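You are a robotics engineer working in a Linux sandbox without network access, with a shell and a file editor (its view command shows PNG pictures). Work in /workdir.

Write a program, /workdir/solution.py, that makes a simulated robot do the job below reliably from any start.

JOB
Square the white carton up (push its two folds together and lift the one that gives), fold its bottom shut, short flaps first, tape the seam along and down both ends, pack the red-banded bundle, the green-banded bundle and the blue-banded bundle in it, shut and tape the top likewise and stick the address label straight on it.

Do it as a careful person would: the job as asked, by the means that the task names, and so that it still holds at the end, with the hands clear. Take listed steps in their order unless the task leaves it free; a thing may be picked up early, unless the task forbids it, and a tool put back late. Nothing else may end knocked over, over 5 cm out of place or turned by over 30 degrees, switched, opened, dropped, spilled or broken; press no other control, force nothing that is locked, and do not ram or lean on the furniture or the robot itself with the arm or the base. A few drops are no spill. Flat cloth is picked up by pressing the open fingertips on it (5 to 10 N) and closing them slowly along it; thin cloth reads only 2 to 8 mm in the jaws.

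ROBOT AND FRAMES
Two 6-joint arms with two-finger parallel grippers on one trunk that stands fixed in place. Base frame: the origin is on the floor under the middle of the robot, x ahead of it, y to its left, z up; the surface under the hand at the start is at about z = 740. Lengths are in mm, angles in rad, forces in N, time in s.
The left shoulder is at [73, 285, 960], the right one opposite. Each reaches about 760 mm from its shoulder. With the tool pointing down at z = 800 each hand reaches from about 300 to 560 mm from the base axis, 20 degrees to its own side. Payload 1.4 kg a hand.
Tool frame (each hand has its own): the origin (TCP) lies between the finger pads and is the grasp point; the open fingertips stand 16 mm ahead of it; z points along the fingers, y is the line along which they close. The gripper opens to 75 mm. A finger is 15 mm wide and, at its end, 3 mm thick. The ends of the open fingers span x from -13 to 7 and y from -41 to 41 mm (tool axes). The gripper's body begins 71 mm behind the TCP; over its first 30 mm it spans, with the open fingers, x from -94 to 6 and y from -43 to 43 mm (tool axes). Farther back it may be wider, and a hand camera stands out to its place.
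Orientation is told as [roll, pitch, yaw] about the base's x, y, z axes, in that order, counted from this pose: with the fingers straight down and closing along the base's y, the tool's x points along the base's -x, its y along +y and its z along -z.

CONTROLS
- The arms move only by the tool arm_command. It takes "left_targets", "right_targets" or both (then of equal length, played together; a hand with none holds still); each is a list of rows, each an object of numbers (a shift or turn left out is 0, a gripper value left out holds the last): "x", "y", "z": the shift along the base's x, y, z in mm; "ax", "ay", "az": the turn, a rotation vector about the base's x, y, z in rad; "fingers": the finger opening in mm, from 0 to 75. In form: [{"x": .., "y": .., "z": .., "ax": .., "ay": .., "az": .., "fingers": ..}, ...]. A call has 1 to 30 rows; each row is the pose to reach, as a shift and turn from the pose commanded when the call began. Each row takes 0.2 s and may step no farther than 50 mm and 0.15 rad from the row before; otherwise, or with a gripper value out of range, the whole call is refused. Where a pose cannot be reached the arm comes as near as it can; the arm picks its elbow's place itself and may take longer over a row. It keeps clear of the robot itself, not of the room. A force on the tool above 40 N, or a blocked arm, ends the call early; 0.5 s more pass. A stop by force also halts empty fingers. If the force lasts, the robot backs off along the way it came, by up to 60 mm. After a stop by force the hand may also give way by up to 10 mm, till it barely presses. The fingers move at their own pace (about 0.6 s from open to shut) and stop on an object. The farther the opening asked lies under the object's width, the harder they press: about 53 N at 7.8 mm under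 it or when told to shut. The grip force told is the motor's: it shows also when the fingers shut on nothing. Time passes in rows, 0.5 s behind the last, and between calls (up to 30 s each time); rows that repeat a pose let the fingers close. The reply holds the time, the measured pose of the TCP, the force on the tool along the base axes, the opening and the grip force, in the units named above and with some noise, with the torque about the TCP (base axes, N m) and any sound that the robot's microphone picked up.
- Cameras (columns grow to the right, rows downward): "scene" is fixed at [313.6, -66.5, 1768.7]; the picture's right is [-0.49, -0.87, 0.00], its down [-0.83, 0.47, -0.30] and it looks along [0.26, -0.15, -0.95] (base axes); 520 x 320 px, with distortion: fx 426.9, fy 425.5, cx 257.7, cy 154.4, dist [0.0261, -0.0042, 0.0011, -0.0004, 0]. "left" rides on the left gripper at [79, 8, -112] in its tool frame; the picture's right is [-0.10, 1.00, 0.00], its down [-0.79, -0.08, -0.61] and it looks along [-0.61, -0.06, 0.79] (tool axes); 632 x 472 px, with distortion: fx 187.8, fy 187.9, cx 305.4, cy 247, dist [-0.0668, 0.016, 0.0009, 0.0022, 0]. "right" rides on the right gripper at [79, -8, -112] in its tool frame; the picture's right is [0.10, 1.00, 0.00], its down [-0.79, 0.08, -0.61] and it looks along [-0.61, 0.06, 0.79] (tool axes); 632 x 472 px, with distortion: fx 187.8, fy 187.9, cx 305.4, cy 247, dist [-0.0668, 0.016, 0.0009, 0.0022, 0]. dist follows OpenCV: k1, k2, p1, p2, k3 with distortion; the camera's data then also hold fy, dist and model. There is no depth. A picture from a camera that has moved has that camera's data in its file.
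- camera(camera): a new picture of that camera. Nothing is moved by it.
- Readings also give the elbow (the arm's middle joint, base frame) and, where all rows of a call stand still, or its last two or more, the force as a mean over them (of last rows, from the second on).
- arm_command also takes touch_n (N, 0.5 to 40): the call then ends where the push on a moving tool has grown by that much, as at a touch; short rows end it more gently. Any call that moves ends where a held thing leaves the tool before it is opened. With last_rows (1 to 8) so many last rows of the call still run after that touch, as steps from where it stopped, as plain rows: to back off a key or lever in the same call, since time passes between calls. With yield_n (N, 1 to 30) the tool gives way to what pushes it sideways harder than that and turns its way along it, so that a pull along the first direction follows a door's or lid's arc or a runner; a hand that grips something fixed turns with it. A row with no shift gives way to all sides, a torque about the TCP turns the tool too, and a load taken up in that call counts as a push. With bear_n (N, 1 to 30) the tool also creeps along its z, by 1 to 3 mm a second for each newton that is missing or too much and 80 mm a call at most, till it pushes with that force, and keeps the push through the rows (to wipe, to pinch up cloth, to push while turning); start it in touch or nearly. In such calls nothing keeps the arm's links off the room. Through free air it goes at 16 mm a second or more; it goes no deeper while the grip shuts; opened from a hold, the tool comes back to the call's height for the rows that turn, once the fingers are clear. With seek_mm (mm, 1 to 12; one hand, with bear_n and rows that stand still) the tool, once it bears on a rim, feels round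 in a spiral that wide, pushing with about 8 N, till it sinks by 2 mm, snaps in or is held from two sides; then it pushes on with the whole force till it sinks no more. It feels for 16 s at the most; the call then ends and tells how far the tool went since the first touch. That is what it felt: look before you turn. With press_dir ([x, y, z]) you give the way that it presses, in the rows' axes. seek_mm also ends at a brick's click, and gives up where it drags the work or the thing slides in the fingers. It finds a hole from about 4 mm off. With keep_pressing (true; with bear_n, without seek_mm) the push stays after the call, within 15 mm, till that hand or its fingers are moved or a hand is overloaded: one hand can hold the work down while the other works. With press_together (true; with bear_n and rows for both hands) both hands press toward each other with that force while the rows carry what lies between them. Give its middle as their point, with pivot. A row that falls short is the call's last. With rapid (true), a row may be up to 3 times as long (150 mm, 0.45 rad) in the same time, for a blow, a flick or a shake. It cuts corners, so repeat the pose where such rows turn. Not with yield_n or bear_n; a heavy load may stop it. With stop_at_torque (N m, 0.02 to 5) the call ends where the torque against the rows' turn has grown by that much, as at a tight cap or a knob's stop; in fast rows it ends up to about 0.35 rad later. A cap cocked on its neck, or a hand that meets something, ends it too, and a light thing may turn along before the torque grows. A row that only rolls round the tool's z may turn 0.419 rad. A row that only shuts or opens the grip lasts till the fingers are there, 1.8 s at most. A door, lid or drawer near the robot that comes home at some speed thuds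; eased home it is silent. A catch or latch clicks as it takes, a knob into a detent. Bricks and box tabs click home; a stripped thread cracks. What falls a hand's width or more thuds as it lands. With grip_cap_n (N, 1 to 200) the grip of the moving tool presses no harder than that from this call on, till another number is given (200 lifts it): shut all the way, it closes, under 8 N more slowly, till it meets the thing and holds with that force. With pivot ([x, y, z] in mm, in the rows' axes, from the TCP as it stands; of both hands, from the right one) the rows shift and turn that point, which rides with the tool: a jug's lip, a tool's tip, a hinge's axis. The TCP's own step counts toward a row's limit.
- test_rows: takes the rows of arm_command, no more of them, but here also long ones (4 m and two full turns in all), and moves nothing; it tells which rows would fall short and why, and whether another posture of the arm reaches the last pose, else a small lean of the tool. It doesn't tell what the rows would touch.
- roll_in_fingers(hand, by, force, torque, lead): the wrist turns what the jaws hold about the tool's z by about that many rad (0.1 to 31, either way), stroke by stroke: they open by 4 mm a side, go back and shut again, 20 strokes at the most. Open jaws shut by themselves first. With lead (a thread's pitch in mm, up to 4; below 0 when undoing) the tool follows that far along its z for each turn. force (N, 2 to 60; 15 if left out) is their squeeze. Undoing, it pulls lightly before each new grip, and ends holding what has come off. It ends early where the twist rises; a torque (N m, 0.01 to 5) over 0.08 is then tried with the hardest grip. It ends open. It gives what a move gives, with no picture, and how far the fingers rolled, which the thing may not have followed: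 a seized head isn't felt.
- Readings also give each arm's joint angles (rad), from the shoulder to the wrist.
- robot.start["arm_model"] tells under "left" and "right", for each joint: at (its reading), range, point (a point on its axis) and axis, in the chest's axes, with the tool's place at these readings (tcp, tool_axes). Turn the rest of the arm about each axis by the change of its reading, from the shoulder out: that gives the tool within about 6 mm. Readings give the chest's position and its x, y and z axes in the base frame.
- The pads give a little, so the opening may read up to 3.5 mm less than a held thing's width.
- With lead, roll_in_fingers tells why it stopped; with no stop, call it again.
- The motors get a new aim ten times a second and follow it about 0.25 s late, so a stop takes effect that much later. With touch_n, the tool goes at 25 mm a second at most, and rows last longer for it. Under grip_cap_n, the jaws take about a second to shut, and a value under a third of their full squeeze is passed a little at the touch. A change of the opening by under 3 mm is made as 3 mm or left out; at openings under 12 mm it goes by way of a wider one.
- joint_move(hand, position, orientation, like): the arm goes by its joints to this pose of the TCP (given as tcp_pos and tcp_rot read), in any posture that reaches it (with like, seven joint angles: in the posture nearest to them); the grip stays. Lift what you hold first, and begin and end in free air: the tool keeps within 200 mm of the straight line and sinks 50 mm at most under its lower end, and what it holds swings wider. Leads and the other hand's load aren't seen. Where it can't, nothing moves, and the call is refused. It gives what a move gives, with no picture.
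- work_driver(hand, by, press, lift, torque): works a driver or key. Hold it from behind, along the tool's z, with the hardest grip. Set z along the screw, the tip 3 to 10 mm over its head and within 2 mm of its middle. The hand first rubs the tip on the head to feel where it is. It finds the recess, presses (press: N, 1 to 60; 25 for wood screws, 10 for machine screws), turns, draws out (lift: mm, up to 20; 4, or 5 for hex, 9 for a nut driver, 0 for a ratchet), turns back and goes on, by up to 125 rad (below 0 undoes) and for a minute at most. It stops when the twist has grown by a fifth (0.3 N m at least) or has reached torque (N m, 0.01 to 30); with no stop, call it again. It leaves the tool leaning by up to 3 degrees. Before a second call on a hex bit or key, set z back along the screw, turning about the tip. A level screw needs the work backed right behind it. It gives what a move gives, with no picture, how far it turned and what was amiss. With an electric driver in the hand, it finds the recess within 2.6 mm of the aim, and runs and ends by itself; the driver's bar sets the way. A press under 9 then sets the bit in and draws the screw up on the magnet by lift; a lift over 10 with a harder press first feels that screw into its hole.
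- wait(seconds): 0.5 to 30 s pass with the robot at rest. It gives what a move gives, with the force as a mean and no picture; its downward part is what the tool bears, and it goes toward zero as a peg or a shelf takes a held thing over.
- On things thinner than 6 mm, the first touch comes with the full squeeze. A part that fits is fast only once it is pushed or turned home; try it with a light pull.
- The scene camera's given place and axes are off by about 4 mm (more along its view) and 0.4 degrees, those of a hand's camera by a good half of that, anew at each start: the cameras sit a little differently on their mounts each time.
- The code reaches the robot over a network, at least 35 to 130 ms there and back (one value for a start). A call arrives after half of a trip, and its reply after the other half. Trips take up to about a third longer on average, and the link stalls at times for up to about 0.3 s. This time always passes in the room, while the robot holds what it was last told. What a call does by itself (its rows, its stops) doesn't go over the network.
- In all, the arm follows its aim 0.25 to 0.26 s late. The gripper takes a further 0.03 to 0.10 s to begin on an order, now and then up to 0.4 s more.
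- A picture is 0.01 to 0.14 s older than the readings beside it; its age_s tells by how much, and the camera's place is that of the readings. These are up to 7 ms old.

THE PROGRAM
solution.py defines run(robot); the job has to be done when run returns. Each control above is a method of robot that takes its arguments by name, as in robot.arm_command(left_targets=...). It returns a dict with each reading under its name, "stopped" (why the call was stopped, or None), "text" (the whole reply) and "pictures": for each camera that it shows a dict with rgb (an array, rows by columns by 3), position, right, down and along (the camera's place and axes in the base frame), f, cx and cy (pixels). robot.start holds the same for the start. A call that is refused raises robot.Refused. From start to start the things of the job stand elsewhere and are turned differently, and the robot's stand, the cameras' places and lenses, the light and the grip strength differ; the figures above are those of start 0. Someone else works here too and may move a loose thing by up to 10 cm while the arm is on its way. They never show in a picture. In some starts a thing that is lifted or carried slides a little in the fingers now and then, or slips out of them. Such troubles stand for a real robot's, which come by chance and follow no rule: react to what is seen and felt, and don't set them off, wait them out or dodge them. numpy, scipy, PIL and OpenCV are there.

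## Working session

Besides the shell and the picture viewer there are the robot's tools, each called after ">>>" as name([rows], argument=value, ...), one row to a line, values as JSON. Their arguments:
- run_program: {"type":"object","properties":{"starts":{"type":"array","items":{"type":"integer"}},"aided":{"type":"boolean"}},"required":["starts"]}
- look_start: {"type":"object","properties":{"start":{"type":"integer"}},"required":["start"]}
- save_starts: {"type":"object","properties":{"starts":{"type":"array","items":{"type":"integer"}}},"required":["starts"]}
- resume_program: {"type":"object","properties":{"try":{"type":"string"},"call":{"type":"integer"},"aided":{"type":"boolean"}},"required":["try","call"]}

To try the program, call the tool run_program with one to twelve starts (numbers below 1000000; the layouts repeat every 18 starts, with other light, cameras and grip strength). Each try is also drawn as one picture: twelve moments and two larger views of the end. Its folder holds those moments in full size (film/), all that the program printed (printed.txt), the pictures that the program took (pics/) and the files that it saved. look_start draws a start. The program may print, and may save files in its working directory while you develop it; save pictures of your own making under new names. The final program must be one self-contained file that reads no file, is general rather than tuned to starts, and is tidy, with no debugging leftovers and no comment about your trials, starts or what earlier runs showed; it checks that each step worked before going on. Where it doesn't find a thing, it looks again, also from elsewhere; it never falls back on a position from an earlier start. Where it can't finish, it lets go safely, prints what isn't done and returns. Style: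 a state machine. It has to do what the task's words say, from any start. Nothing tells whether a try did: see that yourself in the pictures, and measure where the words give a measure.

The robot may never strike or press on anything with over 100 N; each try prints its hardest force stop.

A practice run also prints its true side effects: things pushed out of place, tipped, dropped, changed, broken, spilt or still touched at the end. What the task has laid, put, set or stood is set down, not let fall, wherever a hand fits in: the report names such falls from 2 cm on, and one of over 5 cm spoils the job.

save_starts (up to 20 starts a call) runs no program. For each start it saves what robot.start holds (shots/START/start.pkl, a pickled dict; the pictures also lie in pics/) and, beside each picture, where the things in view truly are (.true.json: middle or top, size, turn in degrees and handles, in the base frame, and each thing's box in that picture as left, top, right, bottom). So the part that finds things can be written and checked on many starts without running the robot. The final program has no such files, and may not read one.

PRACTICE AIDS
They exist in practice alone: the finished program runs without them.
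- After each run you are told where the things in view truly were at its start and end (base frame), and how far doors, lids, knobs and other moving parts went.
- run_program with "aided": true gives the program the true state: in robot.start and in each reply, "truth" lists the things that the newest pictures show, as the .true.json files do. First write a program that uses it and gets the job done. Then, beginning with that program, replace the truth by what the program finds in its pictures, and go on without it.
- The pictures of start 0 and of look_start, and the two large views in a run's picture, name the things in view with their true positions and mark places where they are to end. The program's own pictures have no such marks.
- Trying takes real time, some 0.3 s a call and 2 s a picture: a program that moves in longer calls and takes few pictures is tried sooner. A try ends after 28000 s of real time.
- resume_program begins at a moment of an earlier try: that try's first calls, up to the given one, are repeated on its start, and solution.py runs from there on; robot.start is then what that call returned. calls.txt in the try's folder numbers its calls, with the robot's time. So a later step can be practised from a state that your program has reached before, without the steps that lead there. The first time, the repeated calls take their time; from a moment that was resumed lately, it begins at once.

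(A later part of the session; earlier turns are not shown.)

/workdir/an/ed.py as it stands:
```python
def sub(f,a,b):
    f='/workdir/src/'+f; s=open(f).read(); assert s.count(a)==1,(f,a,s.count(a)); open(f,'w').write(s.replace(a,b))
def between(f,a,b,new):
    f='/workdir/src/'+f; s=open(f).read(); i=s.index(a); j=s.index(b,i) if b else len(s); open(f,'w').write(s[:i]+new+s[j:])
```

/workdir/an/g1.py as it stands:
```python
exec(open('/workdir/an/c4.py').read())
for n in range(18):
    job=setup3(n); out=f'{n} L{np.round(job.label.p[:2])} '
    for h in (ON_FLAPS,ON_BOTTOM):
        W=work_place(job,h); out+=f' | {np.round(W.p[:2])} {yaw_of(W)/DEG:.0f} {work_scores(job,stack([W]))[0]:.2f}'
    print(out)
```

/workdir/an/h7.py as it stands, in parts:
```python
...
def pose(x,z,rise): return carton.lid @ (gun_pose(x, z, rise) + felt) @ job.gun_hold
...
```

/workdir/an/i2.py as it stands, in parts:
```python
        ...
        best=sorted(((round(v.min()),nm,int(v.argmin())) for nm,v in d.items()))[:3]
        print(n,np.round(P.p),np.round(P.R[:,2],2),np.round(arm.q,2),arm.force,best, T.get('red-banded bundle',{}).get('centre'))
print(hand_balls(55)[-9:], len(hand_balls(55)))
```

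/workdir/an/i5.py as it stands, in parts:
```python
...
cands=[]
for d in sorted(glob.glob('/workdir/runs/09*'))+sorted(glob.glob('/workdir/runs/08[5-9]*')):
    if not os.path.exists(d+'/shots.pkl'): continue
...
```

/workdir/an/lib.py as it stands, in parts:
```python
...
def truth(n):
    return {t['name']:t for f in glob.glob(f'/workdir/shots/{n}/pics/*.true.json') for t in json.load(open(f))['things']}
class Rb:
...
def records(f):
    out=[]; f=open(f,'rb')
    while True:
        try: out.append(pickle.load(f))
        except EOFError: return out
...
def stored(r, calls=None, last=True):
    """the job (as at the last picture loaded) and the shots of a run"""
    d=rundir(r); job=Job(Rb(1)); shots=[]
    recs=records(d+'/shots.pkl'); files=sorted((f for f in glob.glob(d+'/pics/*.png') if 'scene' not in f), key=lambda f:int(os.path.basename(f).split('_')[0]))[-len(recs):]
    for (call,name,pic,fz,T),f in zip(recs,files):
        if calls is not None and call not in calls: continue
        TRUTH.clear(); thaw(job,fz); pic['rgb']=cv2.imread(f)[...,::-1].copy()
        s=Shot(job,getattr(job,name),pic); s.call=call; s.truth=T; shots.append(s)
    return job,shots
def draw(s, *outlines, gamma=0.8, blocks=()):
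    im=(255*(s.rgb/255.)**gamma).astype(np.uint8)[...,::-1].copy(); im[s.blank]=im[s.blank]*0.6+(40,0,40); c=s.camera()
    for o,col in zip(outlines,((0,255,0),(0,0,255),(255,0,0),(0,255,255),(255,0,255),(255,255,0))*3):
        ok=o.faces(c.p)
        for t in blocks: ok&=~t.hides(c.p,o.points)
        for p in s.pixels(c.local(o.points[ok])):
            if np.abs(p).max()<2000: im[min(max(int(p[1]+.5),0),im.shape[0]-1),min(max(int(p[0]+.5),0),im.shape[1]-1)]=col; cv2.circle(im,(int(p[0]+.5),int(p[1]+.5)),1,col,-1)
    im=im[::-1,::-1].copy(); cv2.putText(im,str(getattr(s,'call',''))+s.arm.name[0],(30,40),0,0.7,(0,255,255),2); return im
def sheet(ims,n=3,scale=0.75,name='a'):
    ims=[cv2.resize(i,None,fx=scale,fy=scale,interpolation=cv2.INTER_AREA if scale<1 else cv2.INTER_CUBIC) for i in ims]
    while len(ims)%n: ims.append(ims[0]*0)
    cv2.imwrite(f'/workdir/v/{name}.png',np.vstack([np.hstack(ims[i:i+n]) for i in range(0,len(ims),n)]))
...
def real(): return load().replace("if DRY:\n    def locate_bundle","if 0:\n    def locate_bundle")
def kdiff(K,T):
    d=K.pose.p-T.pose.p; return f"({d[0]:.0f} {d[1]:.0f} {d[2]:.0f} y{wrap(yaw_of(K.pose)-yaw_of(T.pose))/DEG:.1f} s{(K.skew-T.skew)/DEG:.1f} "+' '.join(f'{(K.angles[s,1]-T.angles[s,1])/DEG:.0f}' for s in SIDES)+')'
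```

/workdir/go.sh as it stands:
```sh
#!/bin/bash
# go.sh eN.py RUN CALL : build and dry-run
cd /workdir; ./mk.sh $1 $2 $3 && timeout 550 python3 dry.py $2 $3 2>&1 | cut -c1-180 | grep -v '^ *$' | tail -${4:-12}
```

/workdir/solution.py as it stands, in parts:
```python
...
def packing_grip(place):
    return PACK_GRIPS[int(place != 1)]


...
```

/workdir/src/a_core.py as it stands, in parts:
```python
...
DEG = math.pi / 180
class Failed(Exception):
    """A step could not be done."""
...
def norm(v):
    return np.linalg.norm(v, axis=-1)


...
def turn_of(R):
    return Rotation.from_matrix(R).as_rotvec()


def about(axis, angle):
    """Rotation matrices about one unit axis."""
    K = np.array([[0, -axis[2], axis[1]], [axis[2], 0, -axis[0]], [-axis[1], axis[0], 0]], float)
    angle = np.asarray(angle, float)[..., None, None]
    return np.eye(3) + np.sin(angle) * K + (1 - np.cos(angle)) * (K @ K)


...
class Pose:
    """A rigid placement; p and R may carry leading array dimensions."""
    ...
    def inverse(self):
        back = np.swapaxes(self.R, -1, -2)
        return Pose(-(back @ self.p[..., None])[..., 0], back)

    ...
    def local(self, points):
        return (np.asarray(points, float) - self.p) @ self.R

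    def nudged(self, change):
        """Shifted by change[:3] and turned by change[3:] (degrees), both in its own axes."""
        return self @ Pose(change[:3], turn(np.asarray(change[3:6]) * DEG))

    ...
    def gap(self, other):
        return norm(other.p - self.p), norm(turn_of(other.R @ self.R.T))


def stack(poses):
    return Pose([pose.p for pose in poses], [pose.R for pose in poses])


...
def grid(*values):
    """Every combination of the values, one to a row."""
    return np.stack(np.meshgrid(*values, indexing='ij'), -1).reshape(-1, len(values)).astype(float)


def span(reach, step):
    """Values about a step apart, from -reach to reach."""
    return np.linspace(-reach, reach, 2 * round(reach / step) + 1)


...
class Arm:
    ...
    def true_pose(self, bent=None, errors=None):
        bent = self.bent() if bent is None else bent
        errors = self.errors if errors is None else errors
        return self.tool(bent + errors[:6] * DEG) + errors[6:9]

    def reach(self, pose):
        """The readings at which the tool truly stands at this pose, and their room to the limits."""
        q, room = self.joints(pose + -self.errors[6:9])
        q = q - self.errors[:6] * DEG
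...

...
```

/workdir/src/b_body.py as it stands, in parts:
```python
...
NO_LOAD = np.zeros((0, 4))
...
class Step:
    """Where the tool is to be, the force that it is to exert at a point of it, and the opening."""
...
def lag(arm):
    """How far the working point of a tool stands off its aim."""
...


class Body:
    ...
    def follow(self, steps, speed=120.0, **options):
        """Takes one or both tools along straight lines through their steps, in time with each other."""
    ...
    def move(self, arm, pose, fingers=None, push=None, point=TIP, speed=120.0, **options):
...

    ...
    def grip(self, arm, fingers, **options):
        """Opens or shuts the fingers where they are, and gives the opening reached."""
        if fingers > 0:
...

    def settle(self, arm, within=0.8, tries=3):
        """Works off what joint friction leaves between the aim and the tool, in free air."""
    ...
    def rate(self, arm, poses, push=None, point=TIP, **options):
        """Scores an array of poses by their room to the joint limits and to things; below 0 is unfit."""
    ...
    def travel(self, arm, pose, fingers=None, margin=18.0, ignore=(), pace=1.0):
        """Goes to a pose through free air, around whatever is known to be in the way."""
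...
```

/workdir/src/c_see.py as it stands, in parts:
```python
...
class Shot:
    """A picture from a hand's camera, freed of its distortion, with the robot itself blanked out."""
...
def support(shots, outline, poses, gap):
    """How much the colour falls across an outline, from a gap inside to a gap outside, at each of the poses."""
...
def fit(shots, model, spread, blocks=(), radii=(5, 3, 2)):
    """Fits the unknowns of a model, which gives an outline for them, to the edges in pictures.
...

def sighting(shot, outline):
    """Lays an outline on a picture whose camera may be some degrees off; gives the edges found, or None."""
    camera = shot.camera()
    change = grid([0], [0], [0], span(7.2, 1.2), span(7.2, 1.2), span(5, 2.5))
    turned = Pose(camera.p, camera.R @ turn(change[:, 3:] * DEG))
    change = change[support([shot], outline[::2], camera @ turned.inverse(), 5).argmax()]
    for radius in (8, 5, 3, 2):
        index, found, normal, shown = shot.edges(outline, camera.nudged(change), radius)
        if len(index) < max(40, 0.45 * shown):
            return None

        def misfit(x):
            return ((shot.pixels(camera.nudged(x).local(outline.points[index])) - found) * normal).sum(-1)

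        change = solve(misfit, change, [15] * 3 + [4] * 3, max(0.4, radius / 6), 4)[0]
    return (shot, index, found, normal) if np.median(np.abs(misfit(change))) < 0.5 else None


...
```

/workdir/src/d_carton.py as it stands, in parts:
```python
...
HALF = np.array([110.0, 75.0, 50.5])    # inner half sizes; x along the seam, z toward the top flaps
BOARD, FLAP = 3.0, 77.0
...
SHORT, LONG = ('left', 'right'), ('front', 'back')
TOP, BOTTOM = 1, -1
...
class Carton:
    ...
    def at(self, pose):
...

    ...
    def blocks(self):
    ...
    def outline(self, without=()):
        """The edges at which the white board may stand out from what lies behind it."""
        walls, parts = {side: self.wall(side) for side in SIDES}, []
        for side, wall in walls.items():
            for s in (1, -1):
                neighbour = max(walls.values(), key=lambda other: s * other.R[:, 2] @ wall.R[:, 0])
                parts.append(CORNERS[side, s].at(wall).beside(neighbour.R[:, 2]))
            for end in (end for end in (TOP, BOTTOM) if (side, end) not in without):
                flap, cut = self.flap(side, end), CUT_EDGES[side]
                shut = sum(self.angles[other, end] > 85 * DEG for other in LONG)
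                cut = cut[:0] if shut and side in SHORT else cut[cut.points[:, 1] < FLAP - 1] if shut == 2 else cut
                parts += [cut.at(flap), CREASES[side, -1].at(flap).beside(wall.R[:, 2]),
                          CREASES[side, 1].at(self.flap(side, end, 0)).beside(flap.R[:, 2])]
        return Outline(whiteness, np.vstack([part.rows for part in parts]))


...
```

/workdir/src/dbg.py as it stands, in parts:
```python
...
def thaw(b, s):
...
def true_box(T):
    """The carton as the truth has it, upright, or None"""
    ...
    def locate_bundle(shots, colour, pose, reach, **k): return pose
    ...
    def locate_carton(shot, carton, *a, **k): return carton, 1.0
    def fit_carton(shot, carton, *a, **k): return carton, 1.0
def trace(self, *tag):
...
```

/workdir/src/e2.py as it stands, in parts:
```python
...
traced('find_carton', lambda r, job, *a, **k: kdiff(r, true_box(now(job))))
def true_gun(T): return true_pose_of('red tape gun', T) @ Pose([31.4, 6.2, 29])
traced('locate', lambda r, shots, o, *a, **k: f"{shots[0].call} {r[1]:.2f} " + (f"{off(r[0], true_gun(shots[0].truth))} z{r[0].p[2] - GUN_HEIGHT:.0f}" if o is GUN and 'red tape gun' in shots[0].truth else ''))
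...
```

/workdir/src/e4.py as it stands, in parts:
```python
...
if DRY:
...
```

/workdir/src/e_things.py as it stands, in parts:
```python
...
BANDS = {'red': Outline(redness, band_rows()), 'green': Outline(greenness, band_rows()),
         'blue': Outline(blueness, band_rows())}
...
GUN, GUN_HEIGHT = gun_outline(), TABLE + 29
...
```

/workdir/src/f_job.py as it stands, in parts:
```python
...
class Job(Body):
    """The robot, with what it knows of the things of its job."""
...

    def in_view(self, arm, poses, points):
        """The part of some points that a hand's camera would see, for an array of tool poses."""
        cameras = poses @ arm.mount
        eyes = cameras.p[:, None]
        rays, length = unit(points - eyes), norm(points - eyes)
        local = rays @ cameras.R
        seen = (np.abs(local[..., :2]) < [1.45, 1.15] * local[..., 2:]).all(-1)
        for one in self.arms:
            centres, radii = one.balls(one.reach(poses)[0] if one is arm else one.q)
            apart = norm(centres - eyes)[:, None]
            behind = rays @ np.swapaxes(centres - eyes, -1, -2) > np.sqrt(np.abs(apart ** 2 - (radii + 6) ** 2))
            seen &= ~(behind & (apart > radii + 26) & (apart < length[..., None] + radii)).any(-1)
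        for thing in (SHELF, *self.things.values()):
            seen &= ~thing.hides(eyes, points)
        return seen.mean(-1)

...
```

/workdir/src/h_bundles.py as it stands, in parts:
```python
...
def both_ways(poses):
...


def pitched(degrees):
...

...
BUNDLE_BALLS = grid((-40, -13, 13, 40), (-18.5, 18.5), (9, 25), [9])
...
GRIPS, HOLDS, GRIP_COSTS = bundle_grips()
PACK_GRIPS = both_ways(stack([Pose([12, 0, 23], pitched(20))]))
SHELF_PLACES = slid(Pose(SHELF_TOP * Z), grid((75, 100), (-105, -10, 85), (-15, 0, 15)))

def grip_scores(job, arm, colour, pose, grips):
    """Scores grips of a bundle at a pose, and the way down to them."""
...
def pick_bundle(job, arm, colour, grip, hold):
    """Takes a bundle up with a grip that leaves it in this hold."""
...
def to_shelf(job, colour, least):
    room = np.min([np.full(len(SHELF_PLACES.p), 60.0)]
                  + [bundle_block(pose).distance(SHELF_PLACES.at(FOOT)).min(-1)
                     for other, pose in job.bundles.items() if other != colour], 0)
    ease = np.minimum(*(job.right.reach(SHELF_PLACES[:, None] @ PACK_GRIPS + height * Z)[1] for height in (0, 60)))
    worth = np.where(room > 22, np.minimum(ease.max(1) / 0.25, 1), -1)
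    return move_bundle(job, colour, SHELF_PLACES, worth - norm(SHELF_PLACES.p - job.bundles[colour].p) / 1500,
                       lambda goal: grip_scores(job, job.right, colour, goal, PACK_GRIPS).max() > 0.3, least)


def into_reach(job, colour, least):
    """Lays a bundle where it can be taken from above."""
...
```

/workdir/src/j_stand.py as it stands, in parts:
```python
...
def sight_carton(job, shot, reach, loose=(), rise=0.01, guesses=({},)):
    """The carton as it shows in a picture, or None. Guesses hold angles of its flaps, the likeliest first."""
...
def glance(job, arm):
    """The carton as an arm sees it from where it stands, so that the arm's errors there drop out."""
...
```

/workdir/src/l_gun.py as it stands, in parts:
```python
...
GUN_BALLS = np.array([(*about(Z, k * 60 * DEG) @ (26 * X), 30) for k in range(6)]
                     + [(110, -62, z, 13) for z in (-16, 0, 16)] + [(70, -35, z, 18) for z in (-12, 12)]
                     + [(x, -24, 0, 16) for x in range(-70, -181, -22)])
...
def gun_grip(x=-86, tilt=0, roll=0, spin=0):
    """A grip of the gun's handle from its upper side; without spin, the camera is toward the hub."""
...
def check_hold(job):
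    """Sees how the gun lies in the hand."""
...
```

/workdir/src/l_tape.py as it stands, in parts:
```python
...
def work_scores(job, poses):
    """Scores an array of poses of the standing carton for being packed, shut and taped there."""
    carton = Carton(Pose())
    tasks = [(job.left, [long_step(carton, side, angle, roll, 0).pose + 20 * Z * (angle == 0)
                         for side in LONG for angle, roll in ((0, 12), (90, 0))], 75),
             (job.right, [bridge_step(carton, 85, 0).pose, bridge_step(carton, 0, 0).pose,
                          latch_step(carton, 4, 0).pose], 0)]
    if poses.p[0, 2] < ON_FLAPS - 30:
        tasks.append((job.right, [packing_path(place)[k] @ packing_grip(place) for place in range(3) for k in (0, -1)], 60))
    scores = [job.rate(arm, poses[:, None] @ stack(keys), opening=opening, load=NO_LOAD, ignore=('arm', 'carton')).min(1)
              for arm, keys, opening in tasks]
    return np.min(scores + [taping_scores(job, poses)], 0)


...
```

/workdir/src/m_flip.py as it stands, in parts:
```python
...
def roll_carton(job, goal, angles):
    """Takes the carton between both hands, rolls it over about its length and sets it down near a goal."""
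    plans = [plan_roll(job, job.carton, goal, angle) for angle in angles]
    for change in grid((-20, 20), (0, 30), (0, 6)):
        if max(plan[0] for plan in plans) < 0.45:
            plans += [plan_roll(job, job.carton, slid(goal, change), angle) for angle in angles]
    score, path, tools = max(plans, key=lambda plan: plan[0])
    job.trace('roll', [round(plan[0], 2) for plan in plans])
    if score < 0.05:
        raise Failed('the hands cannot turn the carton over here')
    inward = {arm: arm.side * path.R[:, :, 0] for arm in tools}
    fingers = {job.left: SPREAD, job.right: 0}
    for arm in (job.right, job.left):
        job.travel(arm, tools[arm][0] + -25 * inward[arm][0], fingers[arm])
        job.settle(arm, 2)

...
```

```bash
cd /workdir && cat > /tmp/e.py <<'E'
import sys; sys.path.insert(0,'/workdir/an')
from ed import *
sub('h_bundles.py','''PACK_GRIPS = both_ways(stack([Pose([12, 0, 23], pitched(20))]))
''','''PACK_GRIPS = {colour: both_ways(stack([Pose([x, 0, 30], pitched(pitch))]))      # they leave the hand room in the carton
              for colour, (x, pitch) in zip(BANDS, ((-35, -8), (32, 10), (-10, 4)))}
''')
sub('h_bundles.py','''    ease = np.minimum(*(job.right.reach(SHELF_PLACES[:, None] @ PACK_GRIPS + height * Z)[1] for height in (0, 60)))''',
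'''    grips = PACK_GRIPS[colour]
    ease = np.minimum(*(job.right.reach(SHELF_PLACES[:, None] @ grips + height * Z)[1] for height in (0, 60)))''')
sub('h_bundles.py','''colour, goal, PACK_GRIPS).max() > 0.3''','''colour, goal, grips).max() > 0.3''')
sub('l_tape.py','''[packing_path(place)[k] @ packing_grip(place) for place in range(3) for k in (0, -1)]''','''[packing_path(colour)[k] @ PACK_GRIPS[colour][0] for colour in BANDS for k in (0, -1)]''')
E
python3 /tmp/e.py; cat > src/n_pack.py <<'E'


# ---------------------------------------------------------------- packing

FLOOR = Pose((2 * BOARD - HALF[2]) * Z, about(Z, math.pi))      # in the carton's frame, x to its left
PACKING = dict(zip(BANDS, ([(40, 186, 16), (42, 150, 12), (48, 100, 9), (54, 45, 8), (53, 8, 8)],
                           [(-40, 186, 16), (-42, 150, 13), (-48, 100, 12), (-55, 42, 12), (-50, 9, 12)],
                           [(0, 186, 16), (0, 150, 12), (0, 100, 8), (0, 39, 6)])))     # x, z and roll, from the top


def packing_path(colour):
    """A bundle's poses on its way into the carton: to the left end, to the right end, or on top of those two."""
    return stack([FLOOR @ Pose([x, -8, z], about(X, -roll * DEG)) for x, z, roll in PACKING[colour]])


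def pack(job):
    """Lays the next bundle in the carton."""
    arm, colour = job.right, next(colour for colour in BANDS if colour not in job.packed)
    bundles, grips = packing_path(colour), PACK_GRIPS[colour]
    scores = grip_scores(job, arm, colour, job.bundles[colour], grips)
    job.trace(colour, scores)
    if scores.max() < 0.1:
        if not any(to_shelf(job, colour, least) or into_reach(job, colour, least) for least in (0.1, -1)):
            raise Failed(f'the {colour}-banded bundle cannot be reached')
        return pack
    pick_bundle(job, arm, colour, *[grips[scores.argmax()]] * 2)
    job.travel(arm, job.carton.pose @ bundles[0] @ grips[0] + 6 * Z, margin=10)
    path = glance(job, arm).pose @ bundles @ grips[0]
    job.move(arm, path[0])
    job.settle(arm, 2)
    for stage in range(1, len(path.p)):
        job.move(arm, path[stage], speed=60)
        job.trace(stage)
        if lag(arm)[2] > 12:
            job.follow({arm: [Step(pose) for pose in path[stage - 1::-1]]}, 80)
            raise Failed(f'the {colour}-banded bundle does not go in')
    job.grip(arm, 66)
    job.packed.append(colour)
    job.follow({arm: [Step(pose) for pose in path[-2::-1]]}, 80)
    shot = job.shot(arm)
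    carton = sight_carton(job, shot, 30, rise=4) or job.carton
    found = locate_bundle([shot], colour, carton.pose @ FLOOR + (bundles[-1].p - FLOOR.p) @ carton.pose.R.T - 7 * Z, 25, rise=10)
    job.trace('in', found and carton.pose.local(found.p))
    return pack if len(job.packed) < len(BANDS) else line_up
E
(timeout 500 python3 an/g1.py; cat > an/i14.py <<'E'
exec(open('/workdir/an/lib.py').read())
exec(real())
job,(s,)=stored('099',[467])
sheet([draw(s,job.carton.outline(),blocks=job.carton.blocks().values())],1,1.0)
others=[t for n,t in job.things.items() if not n.startswith(('carton','wall'))]
k,p=locate_carton(s,job.carton,30,{},4,others); print(p,kdiff(k,true_box(s.truth)))
for c in BANDS:
    print(c,np.round(np.minimum(*(job.rate(job.right,SHELF_PLACES[:,None]@PACK_GRIPS[c]+h*Z,opening=70,touching=True,load=NO_LOAD,ignore=('arm','bundle','carton')) for h in (0,45))).max(1),1))
E
python3 an/i14.py)
```

```text
0 L[ 748. -199.]  | [ 478. -164.] -84 0.71 | [ 506. -152.] -80 0.83
1 L[761. -78.]  | [ 478. -128.] -84 1.00 | [ 506. -128.] -80 1.00
2 L[649. -46.]  | [ 464. -164.] -84 0.71 | [ 506. -164.] -80 0.71
3 L[ 632. -172.]  | [ 464. -164.] -84 0.71 | [ 478. -176.] -84 0.59
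4 L[ 689. -204.]  | [ 464. -164.] -84 0.71 | [ 506. -176.] -80 0.59
5 L[679.  99.]  | [ 436. -140.] -92 0.95 | [ 436. -164.] -92 0.71
6 L[ 587. -111.]  | [ 450. -188.] -84 0.42 | [ 478. -200.] -84 0.35
7 L[ 709. -129.]  | [ 478. -128.] -84 1.00 | [ 506. -128.] -80 1.00
8 L[ 654. -165.]  | [ 380. -200.] -96 0.35 | [ 408. -224.] -96 0.11
9 L[724. -83.]  | [ 478. -128.] -84 1.00 | [ 506. -128.] -80 1.00
10 L[ 645. -217.]  | [ 450. -140.] -88 0.95 | [ 464. -152.] -88 0.83
11 L[ 725. -115.]  | [ 478. -128.] -84 1.00 | [ 506. -128.] -80 1.00
12 L[ 732. -192.]  | [ 464. -152.] -84 0.83 | [ 506. -152.] -80 0.83
13 L[ 667. -176.]  | [ 464. -164.] -84 0.71 | [ 506. -164.] -80 0.71
14 L[ 590. -110.]  | [ 394. -176.] -96 0.59 | [ 436. -176.] -92 0.59
15 L[ 626. -145.]  | [ 394. -176.] -96 0.59 | [ 450. -176.] -88 0.59
16 L[ 680. -128.]  | [ 464. -164.] -84 0.71 | [ 506. -164.] -80 0.71
17 L[ 767. -178.]  | [ 478. -164.] -84 0.71 | [ 506. -152.] -80 0.83
0.37037037037037035 (-2 -3 -2 y-0.6 s0 -1 0 3 -2)
red [0.9 0.9 1.  0.8 0.8 0.7 0.8 0.8 0.8 0.9 0.9 1.  0.8 0.8 0.2 0.8 0.8 0.5]
green [1.  1.  1.  1.  1.  1.  0.9 0.9 0.8 1.  1.  1.  1.  1.  1.  0.9 1.  0.6]
blue [-0.2  0.5  1.  -0.8 -0.9 -0.8  0.4 -0.5 -0.7  0.8  1.   1.   0.4  0.4  0.4  0.9  0.6  0.5]
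```

View /workdir/v/a.png

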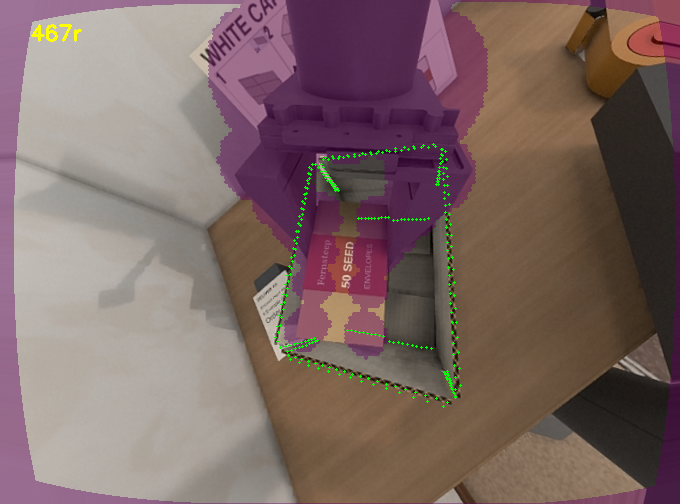

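```bash
cd /workdir && cat src/e_things.py src/l_gun.py
```

```text
# ---------------------------------------------------------------- the other things

def flat_outline():
    """The upper faces of the flat carton's flaps; x runs from its left fold to the right, y to its top."""
    def corner(x, y):
        return x, y, 6.3 + 5.2 * min(x + 185, 150) / 150

    rows = []
    for side in (1, -1):
        for x0, x1, end in ((-183, -38, 123.5), (-32.4, 183, 127.2)):
            rows += edge(corner(x0, side * end), corner(x1, side * end), side * Y)
            rows += edge(corner(x0, side * 51), corner(x0, side * end), -X)
            rows += edge(corner(x1, side * 51), corner(x1, side * end), X)
    return Outline(whiteness, rows)


FLAT = flat_outline()


def band_rows(x=18.5, y=28.0, z=32.5):
    """The band round a bundle, which lies along x."""
    rows = []
    for s in (1, -1):
        rows += edge((s * x, -y, z), (s * x, y, z), s * X, spacing=4)
        for height, out, face, across in ((z, s * Y, Z, s * Y), (z, Z, s * Y, Z), (0, -Z, s * Y, 0 * Z)):
            rows += edge((-x, s * y, height), (x, s * y, height), out, face, across, 4)
        for end in (1, -1):
            rows += edge((end * x, s * y, 0), (end * x, s * y, z), end * X, s * Y, spacing=4)
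    return rows


BANDS = {'red': Outline(redness, band_rows()), 'green': Outline(greenness, band_rows()),
         'blue': Outline(blueness, band_rows())}


def gun_outline():
    """The red hub and handle of the tape gun, which lies on its side; x runs from the handle to the hub."""
    ways = about(Z, np.arange(36) * 10 * DEG)
    rows = [(37 * R[:, 0] + 26 * Z, R[:, 1], R[:, 0], Z, 0 * Z) for R in ways]
    rows += edge((-192, -35, 14), (-192, -13, 14), -X, Z, -X)
    for y, out in ((-35, -Y), (-13, Y)):
        rows += edge((-192, y, 14), (-64, y, 14), out, Z, out, 6)
        rows += edge((-192, y, -14), (-64, y, -14), -Z, out, spacing=6)
    return Outline(redness, rows)


GUN, GUN_HEIGHT = gun_outline(), TABLE + 29
LABEL, LABEL_HEIGHT = Outline(whiteness, rectangle((-38, -57), (38, 57), 0)), TABLE + 75    # -y is its free end
LEAN = Pose(2 * Z, about(X, 59.2 * DEG))    # the leaflet's sheet, from the middle of its lower edge
LEAFLET = Outline(whiteness, edge((-210, 0, 0), (210, 0, 0), -Y, spacing=10)
                  + edge((-210, 0, 0), (-210, 190, 0), -X, spacing=10)
                  + edge((210, 0, 0), (210, 190, 0), X, spacing=10)).at(LEAN)
TABLE_SIDE = Outline(warmth, edge((0, -250, 0), (0, 350, 0), -X, spacing=10))
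BUNDLE = np.array([98.0, 55.0, 34.0])


def locate_bundle(shots, colour, pose, reach, rise=0.01):
    """A bundle's pose near a first one, or None."""
    band = BANDS[colour]
    found, part = locate(shots, band, pose, reach, 90, 9, rise=rise)
    inner, outer = (middle([shot.colour_at(band.colour, found.at(grid((-x, x), span(22, 11), [32.5]))) for shot in shots])
                    for x in (14, 34))
    return slid(found, (0, 0, 180 * (found.R[:, 0] @ pose.R[:, 0] < 0))) if part > 0.35 and inner > outer + 0.12 else None


def bundle_block(pose):
    return block(pose, BUNDLE * [-0.5, -0.5, 0], BUNDLE * [0.5, 0.5, 1])


def gun_blocks(pose):
    return {'gun body': block(pose, (-60, -75, -29), (125, 58, 29)),
            'gun handle': block(pose, (-195, -38, -29), (-60, -10, 15))}


# ---------------------------------------------------------------- handling the tape gun

GUN_MIDDLE = Pose([-31.4, -6.2, 0])
GUN_BALLS = np.array([(*about(Z, k * 60 * DEG) @ (26 * X), 30) for k in range(6)]
                     + [(110, -62, z, 13) for z in (-16, 0, 16)] + [(70, -35, z, 18) for z in (-12, 12)]
                     + [(x, -24, 0, 16) for x in range(-70, -181, -22)])
WORKING_GRIPS = grid((-80, -88), (-6, -3, 0, 4), (0, -10, 10), [0])
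OTHER_GRIPS = grid((-80, -92, -105, -120, -140, -165), span(40, 10), (0, -10, 10, -20, 20, -30, 30), (0, 180))


def gun_grip(x=-86, tilt=0, roll=0, spin=0):
    """A grip of the gun's handle from its upper side; without spin, the camera is toward the hub."""
    R = about(X, roll * DEG) @ about(Y, -tilt * DEG) @ axes(-Z, x=X) @ about(Z, spin * DEG)
    return Pose([x, -24, 0], R) @ Pose(4 * Z)


def gun_scores(job, poses, grips):
    """Scores grips of the gun where it lies, and the way down to them."""
    options = dict(opening=50, load=NO_LOAD, touching=True, ignore=('arm', 'gun'))
    return np.minimum(*(job.rate(job.right, poses @ grips + height * Z, **options) for height in (0, 50)))


def grip_worth(job, rows):
    """Scores rows of gun_grip's arguments for taking the gun up; the nearer to square and to the hub, the better."""
    grips, balls = stack([gun_grip(*row) for row in rows]), hand_balls(50)
    centres = grips.at(balls[:, :3])
    room = (np.maximum(norm(centres[..., :2]) - 56, centres[..., 2] - 28) - balls[:, 3]).min(-1)    # to the roll
    score = np.minimum(np.minimum(gun_scores(job, job.gun, grips), room / 6), 0.8)
    return np.where(score > 0.1, score - np.abs(rows - [-84, -2, 0, 0]) @ [1 / 250, 1 / 200, 1 / 60, 0], -9)


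def gun_places(job):
    """Free places for the gun round its home, and how far each is from it; 1 is out of place."""
    changes = grid(span(132, 12), span(132, 12), np.arange(-24, 85, 6))
    places = slid(job.gun_home @ GUN_MIDDLE, changes) @ GUN_MIDDLE.inverse()
    cost = np.maximum(norm(changes[:, :2]) / 50, np.abs(changes[:, 2]) / 30) + norm(changes) / 1000
    points, home = places.at(GUN_BALLS[:, :3]), job.gun_home.at(GUN_BALLS[:, :3])
    beyond = job.table.local(points)[..., 0].max(-1) - job.table.local(home)[:, 0].max()
    room = job.table_room(points[:, :11], ('gun',))
    free = (room > min(25, room[cost.argmin()] - 3)) & (beyond < 25)
    return places[free], cost[free]


def find_gun(job):
    """Looks for the gun where it was last, and then all over the table. Its home moves with it."""
    last = job.gun
    shot = job.look_from(job.right, last.at(GUN.points[::4]), (220, 330), 0.75)
    pose, part = locate([shot], GUN, last, 125, 45, 12)
    if part < 0.45:
        pose, part = locate(overview(job), GUN, flat_pose(250, -500, 0, GUN_HEIGHT), (320, 300), 180, 14)
    if part < 0.4:
        raise Failed('the tape gun is lost')
    job.note_gun(pose)
    if not job.gun_home or last.gap(pose)[0] > 25:
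        job.gun_home = pose @ last.inverse() @ (job.gun_home or last)


def check_hold(job):
    """Sees how the gun lies in the hand."""
    arm, hold = job.right, job.gun_hold
    arm.hold(hold, weight=4)
    shot, pose = job.shot(arm), arm.true_pose() @ hold.inverse()
    for reach in (8, 20):
        changes = grid(span(reach, 2), [0], span(reach, 4), [0], [0], [0])
        first = pose.nudged(changes[support([shot], GUN, pose @ Pose(changes[:, :3]), 2.5).argmax()])
        x, _, part = fit([shot], lambda x: GUN.at(first @ hold.nudged(x) @ hold.inverse()), (6, 1, 3, 0.5, 5, 0.7),
                         radii=(10, 6, 3, 2))
        if part > 0.4:
            job.gun_hold = (first @ hold.nudged(x) @ hold.inverse()).inverse() @ arm.true_pose()
            break
    arm.hold(job.gun_hold, GUN_BALLS, 4)
    job.trace('hold', round(part, 2), job.gun_hold.p, turn_of(job.gun_hold.R @ hold.R.T) / DEG)


def pick_gun(job, x, tilt, roll, spin):
    arm, planned, grip = job.right, job.gun, gun_grip(x, tilt, roll, spin)
    job.travel(arm, planned @ grip + 55 * Z, 50)
    pose, part = locate([job.shot(arm)], GUN, planned, 30, 10, 6, rise=5)
    if part < 0.35 or arm.reach(pose @ grip)[1] < -0.02:
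        raise Failed('the tape gun is not where it was')
    job.move(arm, pose @ grip + 35 * Z)
    job.settle(arm, 1.5)
    job.move(arm, pose @ grip, speed=60)
    job.settle(arm, 2)
    if arm.true_pose().p[2] > arm.aim.pose.p[2] + 5 or not 17 < job.grip(arm, 0) < 29:
        job.grip(arm, 50)
        job.shift(arm, 55 * Z)
        raise Failed('the tape gun was not gripped')
    job.forget('gun')
    job.gun_hold = gun_grip(x, tilt, 0, spin)
    arm.hold(job.gun_hold, GUN_BALLS, 4)
    job.shift(arm, 25 * Z, speed=50)
    check_hold(job)


def lay_gun(job, goal):
    """Lays the gun down till the table bears it, and lets go."""
    arm = job.right
    job.travel(arm, goal @ job.gun_hold + 25 * Z, margin=12, pace=0.7)
    check_hold(job)
    pose = goal @ job.gun_hold
    job.move(arm, pose + 15 * Z)
    job.settle(arm, 3, 2)
    job.move(arm, pose, speed=40)
    job.move(arm, pose, push=-4.5 * Z, speed=40)
    job.grip(arm, 50)
    job.note_gun(goal)
    job.gun_hold = None
    job.move(arm, pose + 55 * Z, speed=80)


def nearest_place(job, places, cost, hold):
    """The place of least cost at which the gun can be laid down with a hold, and that cost."""
    among = np.flatnonzero(job.right.reach(places @ hold)[1] > 0.04)
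    among = among[np.argsort(cost[among])[:150]]
    score = gun_scores(job, places[among], hold)
    total = np.where(score > 0.25, cost[among] + 0.3 * np.maximum(0.8 - score, 0), 9)
    return (places[among[total.argmin()]], total.min()) if len(among) else (None, 9)


def move_gun(job, places, cost):
    """Takes the gun with any grip that serves, and lays it at the best of some places."""
    worth, options = grip_worth(job, OTHER_GRIPS), []
    for number in np.argsort(-worth)[:40]:
        if worth[number] > -9:
            goal, price = nearest_place(job, places, cost, gun_grip(*OTHER_GRIPS[number] * [1, 1, 0, 1]))
            options.append((price - worth[number], goal, OTHER_GRIPS[number]))
    price, goal, row = min(options, key=lambda option: option[0], default=(9, None, None))
    job.trace('move gun', round(price, 2), row)
    if price > 5:
        raise Failed('the hand does not get at the tape gun')
    pick_gun(job, *row)
    lay_gun(job, goal)


def take_gun(job):
    """Takes the gun for taping; first it is turned, if the wrist does not reach round to that grip."""
    find_gun(job)
    worth = grip_worth(job, WORKING_GRIPS)
    if worth.max() > 0.1:
        pick_gun(job, *WORKING_GRIPS[worth.argmax()])
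        return tape
    places, cost = gun_places(job)
    among = np.flatnonzero(job.right.reach(places @ gun_grip(tilt=-2))[1] > 0.16)
    among = among[np.argsort(cost[among])[:300]]
    among = among[gun_scores(job, places[among], gun_grip(tilt=-2)) > 0.8]
    move_gun(job, places[among], cost[among])
    return take_gun


def put_gun_down(job):
    goal, price = nearest_place(job, *gun_places(job), job.gun_hold)
    if price > 5:
        raise Failed('there is no place for the tape gun')
    lay_gun(job, goal)
    return check_tape


def return_gun(job):
    """Sees to it that the gun lies as it was found."""
    find_gun(job)
    shift, angle = (job.gun @ GUN_MIDDLE).gap(job.gun_home @ GUN_MIDDLE)
    if shift < 38 and angle < 24 * DEG:
        return take_label
    move_gun(job, *gun_places(job))
    return return_gun
```

```bash
cd /workdir && cat > /tmp/e.py <<'E'
import sys; sys.path.insert(0,'/workdir/an')
from ed import *
sub('d_carton.py','''                cut = cut[:0] if shut and side in SHORT else cut[cut.points[:, 1] < FLAP - 1] if shut == 2 else cut
''','''                if shut and (side in SHORT or end == BOTTOM):
                    cut = cut[:0]
                elif shut == 2:
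                    cut = cut[cut.points[:, 1] < FLAP - 1]
''')
sub('c_see.py','''def sighting(shot, outline):''','''def locate_held(shot, outline, hold):
    """The tool's pose in the frame of a thing that may have slid and tipped in the fingers, or None."""
    tool, own = shot.arm.true_pose(shot.bent), outline.at(hold.inverse())
    changes, found = grid(span(24, 3), [0], span(15, 3), span(16, 4)), []
    slips = Pose(changes[:, :3], about(Y, changes[:, 3] * DEG))
    scores = support([shot], own, tool @ slips, 2.5) * (1 - norm(changes) / 150)
    for slip in [slips[k] for k in np.argsort(-scores)[:3]] + [Pose()]:
        x, _, part = fit([shot], lambda x: own.at(tool @ slip.nudged(x)), (6, 1, 4, 0.5, 4, 0.7), radii=(8, 5, 3, 2))
        found.append((part - norm(slip.nudged(x).p) / 200, hold @ slip.nudged(x).inverse()))
    part, hold = max(found, key=lambda one: one[0])
    return hold if part > 0.4 else None


def sighting(shot, outline):''')
between('l_gun.py','''    arm, hold = job.right, job.gun_hold
''','''def pick_gun''','''    arm, hold = job.right, job.gun_hold
    arm.hold(hold, weight=4)
    job.gun_hold = locate_held(job.shot(arm), GUN, hold) or hold
    arm.hold(job.gun_hold, GUN_BALLS, 4)
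    job.trace('hold', job.gun_hold.p, turn_of(job.gun_hold.R @ hold.R.T) / DEG)


''')
E
python3 /tmp/e.py; sed -n '/^def check_hold/,/^def pick_gun/p' src/l_gun.py; cat > an/i15.py <<'E'
exec(open('/workdir/an/lib.py').read())
exec(real().replace("    return hold if part > 0.4","    print([round(float(f[0]),2) for f in found],end=' ')\n    return hold if part > 0.4"))
import time
ims=[]
for d in sorted(glob.glob('/workdir/runs/09*')):
    if not os.path.exists(d+'/shots.pkl'): continue
    for call,name,pic,fz,T in records(d+'/shots.pkl'):
        job=Job(Rb(1)); thaw(job,fz)
        if name=='right' and job.right.weight[0]>0:
            job,(s,)=stored(os.path.basename(d),[call]); arm=job.right; gun=arm.weight[0]>2
            if not gun and not os.path.basename(d).startswith('099'): continue
            arm.hold(job.gun_hold if gun else both_ways(stack([Pose([12,0,23],pitched(20))]))[0],weight=arm.weight[0])
            s=Shot(job,arm,{**pic,'rgb':cv2.imread(glob.glob(d+f'/pics/*.png')[0])[...,::-1].copy()}) if 0 else s
            hold=gun_grip(-80,-3) if gun else both_ways(stack([Pose([12,0,23],pitched(20))]))[0]
            O=GUN if gun else BANDS['red']; t=time.time()
            h=locate_held(s,O,hold); 
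            print(os.path.basename(d),call,h and (np.round(h.p,1),np.round(turn_of(h.R@hold.R.T)/DEG,1)), gun and np.round(job.gun_hold.p,1), s.truth.get('red tape gun' if gun else 'red-banded bundle',{}).get('tilt'), h and round(math.acos((arm.true_pose(s.bent)@h.inverse()).R[2,2])/DEG), round(time.time()-t,1))
            if h: ims.append(draw(s,O.at(arm.true_pose(s.bent)@h.inverse())))
sheet(ims[-3:],3,0.7)
E
python3 an/i15.py
```

```text
def check_hold(job):
    """Sees how the gun lies in the hand."""
    arm, hold = job.right, job.gun_hold
    arm.hold(hold, weight=4)
    job.gun_hold = locate_held(job.shot(arm), GUN, hold) or hold
    arm.hold(job.gun_hold, GUN_BALLS, 4)
    job.trace('hold', job.gun_hold.p, turn_of(job.gun_hold.R @ hold.R.T) / DEG)


def pick_gun(job, x, tilt, roll, spin):
[0.72, 0.68, 0.73, 0.75] 091_start6 345 (array([-81.2, -25.3,  -6.5]), array([ 0. , -0.8, -0.9])) [-80.2 -24.   -4. ] 1 1 0.0
[0.85, 0.91, 0.85, 0.66] 091_start6 348 (array([-78.4, -25.4, -13. ]), array([ 0.1, -5.7, -0.9])) [-79.6 -25.2 -10.7] 87 90 0.0
[0.91, 0.92, 0.91, 0.87] 091_start6 367 (array([-79.2, -25.5, -12.2]), array([ 0. , -4.8, -1. ])) [-78.5 -25.4 -12.6] 87 89 0.0
[0.53, 0.73, 0.71, 0.67] 092_start6 358 (array([-79. , -25.3,  -5.6]), array([ 0. , -0.6, -0.8])) [-80.2 -24.   -4. ] 2 0 0.0
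[0.89, 0.83, 0.92, 0.89] 092_start6 361 (array([-76.9, -24.5, -11.8]), array([ 0. , -5.8, -0.3])) [-79.  -25.3  -5.5] 91 95 0.0
[0.73, 0.73, 0.78, 0.73] 092_start6 394 (array([-77.3, -25.3, -12. ]), array([-0. , -5.7, -0.8])) [-77.4 -24.5 -10.1] 5 1 0.0
[0.68, 0.92, 0.69, 0.89] 094_start6 361 (array([-77. , -24.9, -12.5]), array([ 0. , -5.7, -0.6])) [-79.  -25.3  -5.5] 91 95 0.0
[-0.03, -0.01, -0.05, 0.0] 094_start6 376 None [-77.4 -24.9 -11.2] 90 None 0.0
[-0.06, -0.04, -0.02, 0.0] 094_start6 378 None [-77.4 -24.9 -11.2] 91 None 0.0
[0.71, 0.92, 0.91, 0.92] 097_start6 361 (array([-77.4, -24.9, -11.7]), array([ 0. , -4.9, -0.6])) [-79.  -25.3  -5.5] 91 94 0.1
[0.73, 0.79, 0.71, 0.74] 097_start6 397 (array([-77.6, -25.1, -11.6]), array([-0. , -5.4, -0.7])) [-78.2 -25.2  -5.5] 2 4 0.1
[0.39, 0.39, 0.39, 0.39] 099_start6 467 None False 18 None 0.0
```

```bash
cd /workdir && cat > an/i16.py <<'E'
exec(open('/workdir/an/lib.py').read())
exec(real())
ims=[]
for r,call in (('092_start6',358),('097_start6',361),('099_start6',467)):
    job,(s,)=stored(r,[call]); arm=job.right
    if call<400:
        h=Pose([-79,-25.3,-5.6],about(Y,-0.6*DEG)@gun_grip(-80,-3).R); O=GUN
    else: h=both_ways(stack([Pose([12,0,23],pitched(20))]))[0]; O=BANDS['red']
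    s.blank[:]=False if 0 else s.blank
    im=draw(s,O.at(arm.true_pose(s.bent)@h.inverse()),gamma=0.7)
    ims.append(im[130:430,220:470])
sheet(ims,3,1.8)
E
python3 an/i16.py
```

```text
(no output)
```

View /workdir/v/a.png

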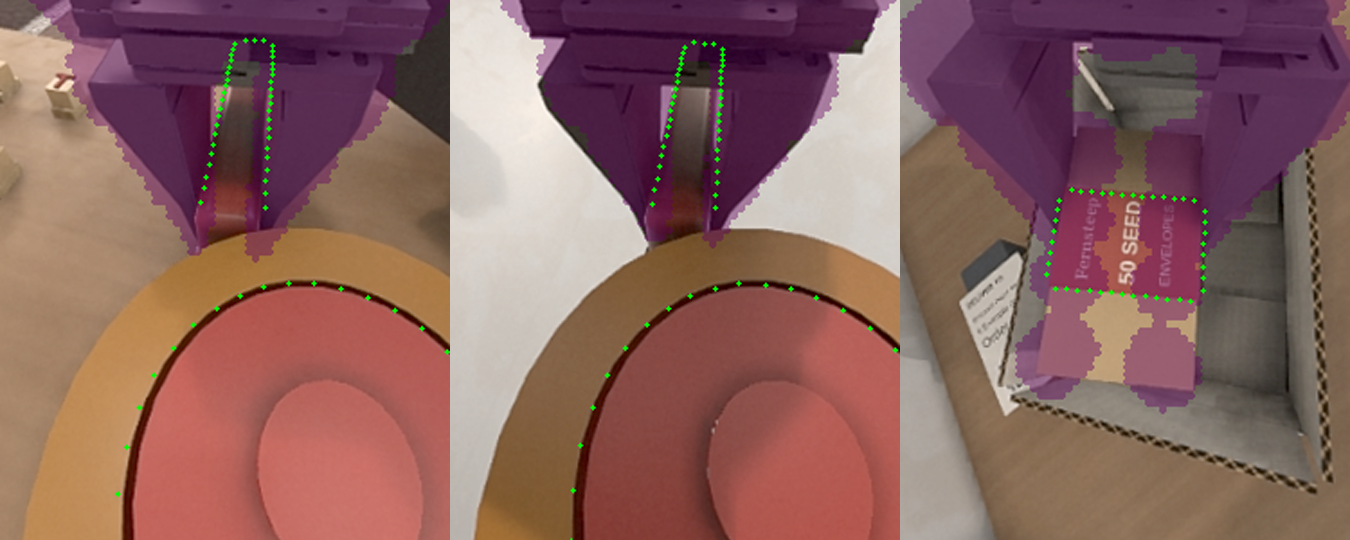

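```bash
cd /workdir && cat > /tmp/e.py <<'E'
import sys; sys.path.insert(0,'/workdir/an')
from ed import *
between('c_see.py','def locate_held','def sighting','''def locate_held(shot, outline, hold, doubt):
    """The tool's pose in the frame of a thing that may have slid, and tipped by some degrees, in the fingers."""
    tool, own = shot.arm.true_pose(shot.bent), outline.at(hold.inverse())
    changes, found = grid(span(24, 3), [0], span(15, 3), span(4 * doubt, 4)), []
    slips = Pose(changes[:, :3], about(Y, changes[:, 3] * DEG))
    scores = support([shot], own, tool @ slips, 2.5) * (1 - norm(changes) / 150)
    for slip in [slips[k] for k in np.argsort(-scores)[:3]] + [Pose()]:
        x, _, part = fit([shot], lambda x: own.at(tool @ slip.nudged(x)), (4, 0.7, 2 * doubt, 0.2, doubt, 0.4),
                         radii=(8, 5, 3, 2))
        found.append((part - norm(slip.nudged(x).p) / 200, hold @ slip.nudged(x).inverse()))
    part, seen = max(found, key=lambda one: one[0])
    return seen if part > 0.4 else hold


''')
between('l_gun.py','def check_hold','def pick_gun','''def check_hold(job):
    job.gun_hold = job.see_hold(job.right, GUN, job.gun_hold, GUN_BALLS, 0.3)


''')
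sub('f_job.py','''    def in_view(self''','''    def see_hold(self, arm, outline, hold, balls, doubt):
        """Sees how a thing lies in the hand."""
        arm.hold(hold, weight=arm.weight[0])
        seen = locate_held(self.shot(arm), outline, hold, doubt)
        arm.hold(seen, balls, arm.weight[0])
        self.trace('hold', seen.p, turn_of(seen.R @ hold.R.T) / DEG)
        return seen

    def in_view(self''')
sub('n_pack.py','''    pick_bundle(job, arm, colour, *[grips[scores.argmax()]] * 2)
    job.travel(arm, job.carton.pose @ bundles[0] @ grips[0] + 6 * Z, margin=10)
    path = glance(job, arm).pose @ bundles @ grips[0]
''','''    pick_bundle(job, arm, colour, grips[scores.argmax()], grips[0])
    job.travel(arm, job.carton.pose @ bundles[0] @ grips[0] + 6 * Z, margin=10)
    hold = job.see_hold(arm, BANDS[colour], grips[0], BUNDLE_BALLS, 4)
    path = glance(job, arm).pose @ bundles @ hold
''')
E
python3 /tmp/e.py; grep -n "def span" -A4 src/a_core.py; sed -i 's/h=locate_held(s,O,hold); /h=locate_held(s,O,hold,0.3 if gun else 4)/; s/    return hold if part > 0.4/    return seen if part > 0.4/g' an/i15.py; sed -i "s/^            hold=gun_grip/            s.blank\&=cv2.dilate(s.robot_in_view(job).astype(np.uint8),np.ones((1,1)))>0\n            hold=gun_grip/" an/i15.py;  python3 an/i15.py
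```

```text
119:def span(reach, step):
120-    """Values about a step apart, from -reach to reach."""
121-    return np.linspace(-reach, reach, 2 * round(reach / step) + 1)
122-
123-
[0.33, 0.54, 0.31, 0.52] 091_start6 345 (array([-81.1, -25.6,  -7. ]), array([-0. , -1.2, -0.7])) [-80.2 -24.   -4. ] 1 1 0.0
[0.31, 0.56, 0.19, 0.49] 091_start6 348 (array([-79.8, -25.6,  -7. ]), array([ 0. , -1.4, -0.7])) [-79.6 -25.2 -10.7] 87 86 0.0
[0.31, 0.23, 0.31, 0.56] 091_start6 367 (array([-80.2, -26. ,  -4.6]), array([-0.1,  0.1, -0.9])) [-78.5 -25.4 -12.6] 87 84 0.0
[0.28, 0.57, 0.57, 0.57] 092_start6 358 (array([-78.7, -25.5,  -6.6]), array([ 0. , -1.3, -0.7])) [-80.2 -24.   -4. ] 2 1 0.0
[0.61, 0.61, 0.45, 0.63] 092_start6 361 (array([-79.3, -24.6,  -4.7]), array([-0. ,  0.2, -0.4])) [-79.  -25.3  -5.5] 91 89 0.0
[0.28, 0.56, 0.56, 0.57] 092_start6 394 (array([-79.5, -25.6,  -4.8]), array([-0.1,  0.2, -0.7])) [-77.4 -24.5 -10.1] 5 5 0.0
[0.58, 0.41, 0.61, 0.57] 094_start6 361 (array([-78.9, -25.5,  -7.1]), array([ 0. , -1.1, -0.4])) [-79.  -25.3  -5.5] 91 90 0.0
[0.27, 0.27, 0.23, 0.57] 094_start6 376 (array([-80.2, -25.3,  -4.9]), array([-0.1,  0.2, -1.2])) [-77.4 -24.9 -11.2] 90 89 0.0
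[0.48, 0.34, 0.54, 0.58] 094_start6 378 (array([-79.4, -25.5,  -5.2]), array([-0.1,  0.3, -0.7])) [-77.4 -24.9 -11.2] 91 91 0.0
[0.64, 0.63, 0.67, 0.51] 097_start6 361 (array([-78.9, -25.7,  -8.3]), array([ 0.1, -1.6, -0.2])) [-79.  -25.3  -5.5] 91 91 0.0
[0.3, 0.55, 0.55, 0.54] 097_start6 397 (array([-79.3, -25.4,  -6.7]), array([ 0. , -1.2, -0.6])) [-78.2 -25.2  -5.5] 2 0 0.0
[0.99, 0.99, 0.99, 0.99] 099_start6 467 (array([10.3,  0.2, 21.8]), array([0. , 6.8, 0. ])) False 18 18 0.0
```

```bash
cd /workdir && cat > /tmp/e.py <<'E'
import sys; sys.path.insert(0,'/workdir/an')
from ed import *
sub('n_pack.py','''    hold = job.see_hold(arm, BANDS[colour], grips[0], BUNDLE_BALLS, 4)
    path = glance(job, arm).pose @ bundles @ hold
''','''    hold = job.see_hold(arm, BANDS[colour], grips[0], BUNDLE_BALLS, 4)
    if np.max(np.divide(hold.gap(grips[0]), (12, 0.3))) > 1:
        raise Failed(f'the {colour}-banded bundle has slid in the fingers')
    path = glance(job, arm).pose @ bundles @ Pose(hold.p, grips.R[0])
''')
sub('m_flip.py',"job.trace('roll', [round(plan[0], 2) for plan in plans])","job.trace('roll', np.round([plan[0] for plan in plans], 2), goal.p, path.p[-1])")
sub('dbg.py',"    def fit_carton(shot","    def locate_held(shot, outline, hold, doubt): return hold\n    def fit_carton(shot")
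E
python3 /tmp/e.py; ./go.sh e4.py 099 411 60 | grep -v "sight_c\|find_c\|locate" | cut -d'|' -f1
```

```text
state of call (411, 'turn_over')
[411] -> turn_over t=776 real=0
   [412] roll [-0.96 -0.37 -0.82  0.14 -0.54  0.45 -0.81 -0.1  -0.92  0.16 -0.96 -0.86 -0.96 -0.47 -1.01 -1.01 -0.96 -0.82] [ 464.  -200.   793.5] [ 444.  -200.   790.5] 
   [415] 0 0 
   [416] 0 3 
   [417] 0 6.5 
   [418] 2 6.5 
   [419] 4 6.5 
   [420] 6 6.5 
   [421] 8 6.5 
   [422] 10 6.5 
   [423] 12 6.5 
   [424] 13 6.5 
   [425] 14 6.5 
   [426] 14 0 
   [427] 14 0 
[427] -> line_up t=776 real=11
   [437] at the flap 
   [439] lifted 
   [440] carried 
   [442] down 
   [444] let go 
[444] -> line_up t=776 real=15
[449] -> pack t=776 real=18
   [449] red [-1.16  0.87] 
   [457] hold [-35.   0.  30.] [0. 0. 0.] 
   [460] 1 
   [461] 2 
   [462] 3 
   [463] 4 
end 466
Traceback (most recent call last):
  File "/workdir/dry.py", line 48, in <module>
    runpy.run_path('/workdir/solution.py')['run'](Mock(st))
    ~~~~~~~~~~~~~~~~~~~~~~~~~~~~~~~~~~~~~~~~~~~~~^^^^^^^^^^
  File "/workdir/solution.py", line 2582, in run
    try: main(job)
         ~~~~^^^^^
  File "/workdir/solution.py", line 2594, in main
    work(job, globals()[FIRST] if STATE else survey)
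    ~~~~^^^^^^^^^^^^^^^^^^^^^^^^^^^^^^^^^^^^^^^^^^^^
  File "/workdir/solution.py", line 2441, in work
    state = enter(job, state)
  File "/workdir/solution.py", line 2554, in enter
    try: return None if state.__name__ in UNTIL else state(job)
                                                     ~~~~~^^^^^
  File "/workdir/solution.py", line 2420, in pack
TypeError: unsupported operand type(s) for -: 'Pose' and 'float'
```

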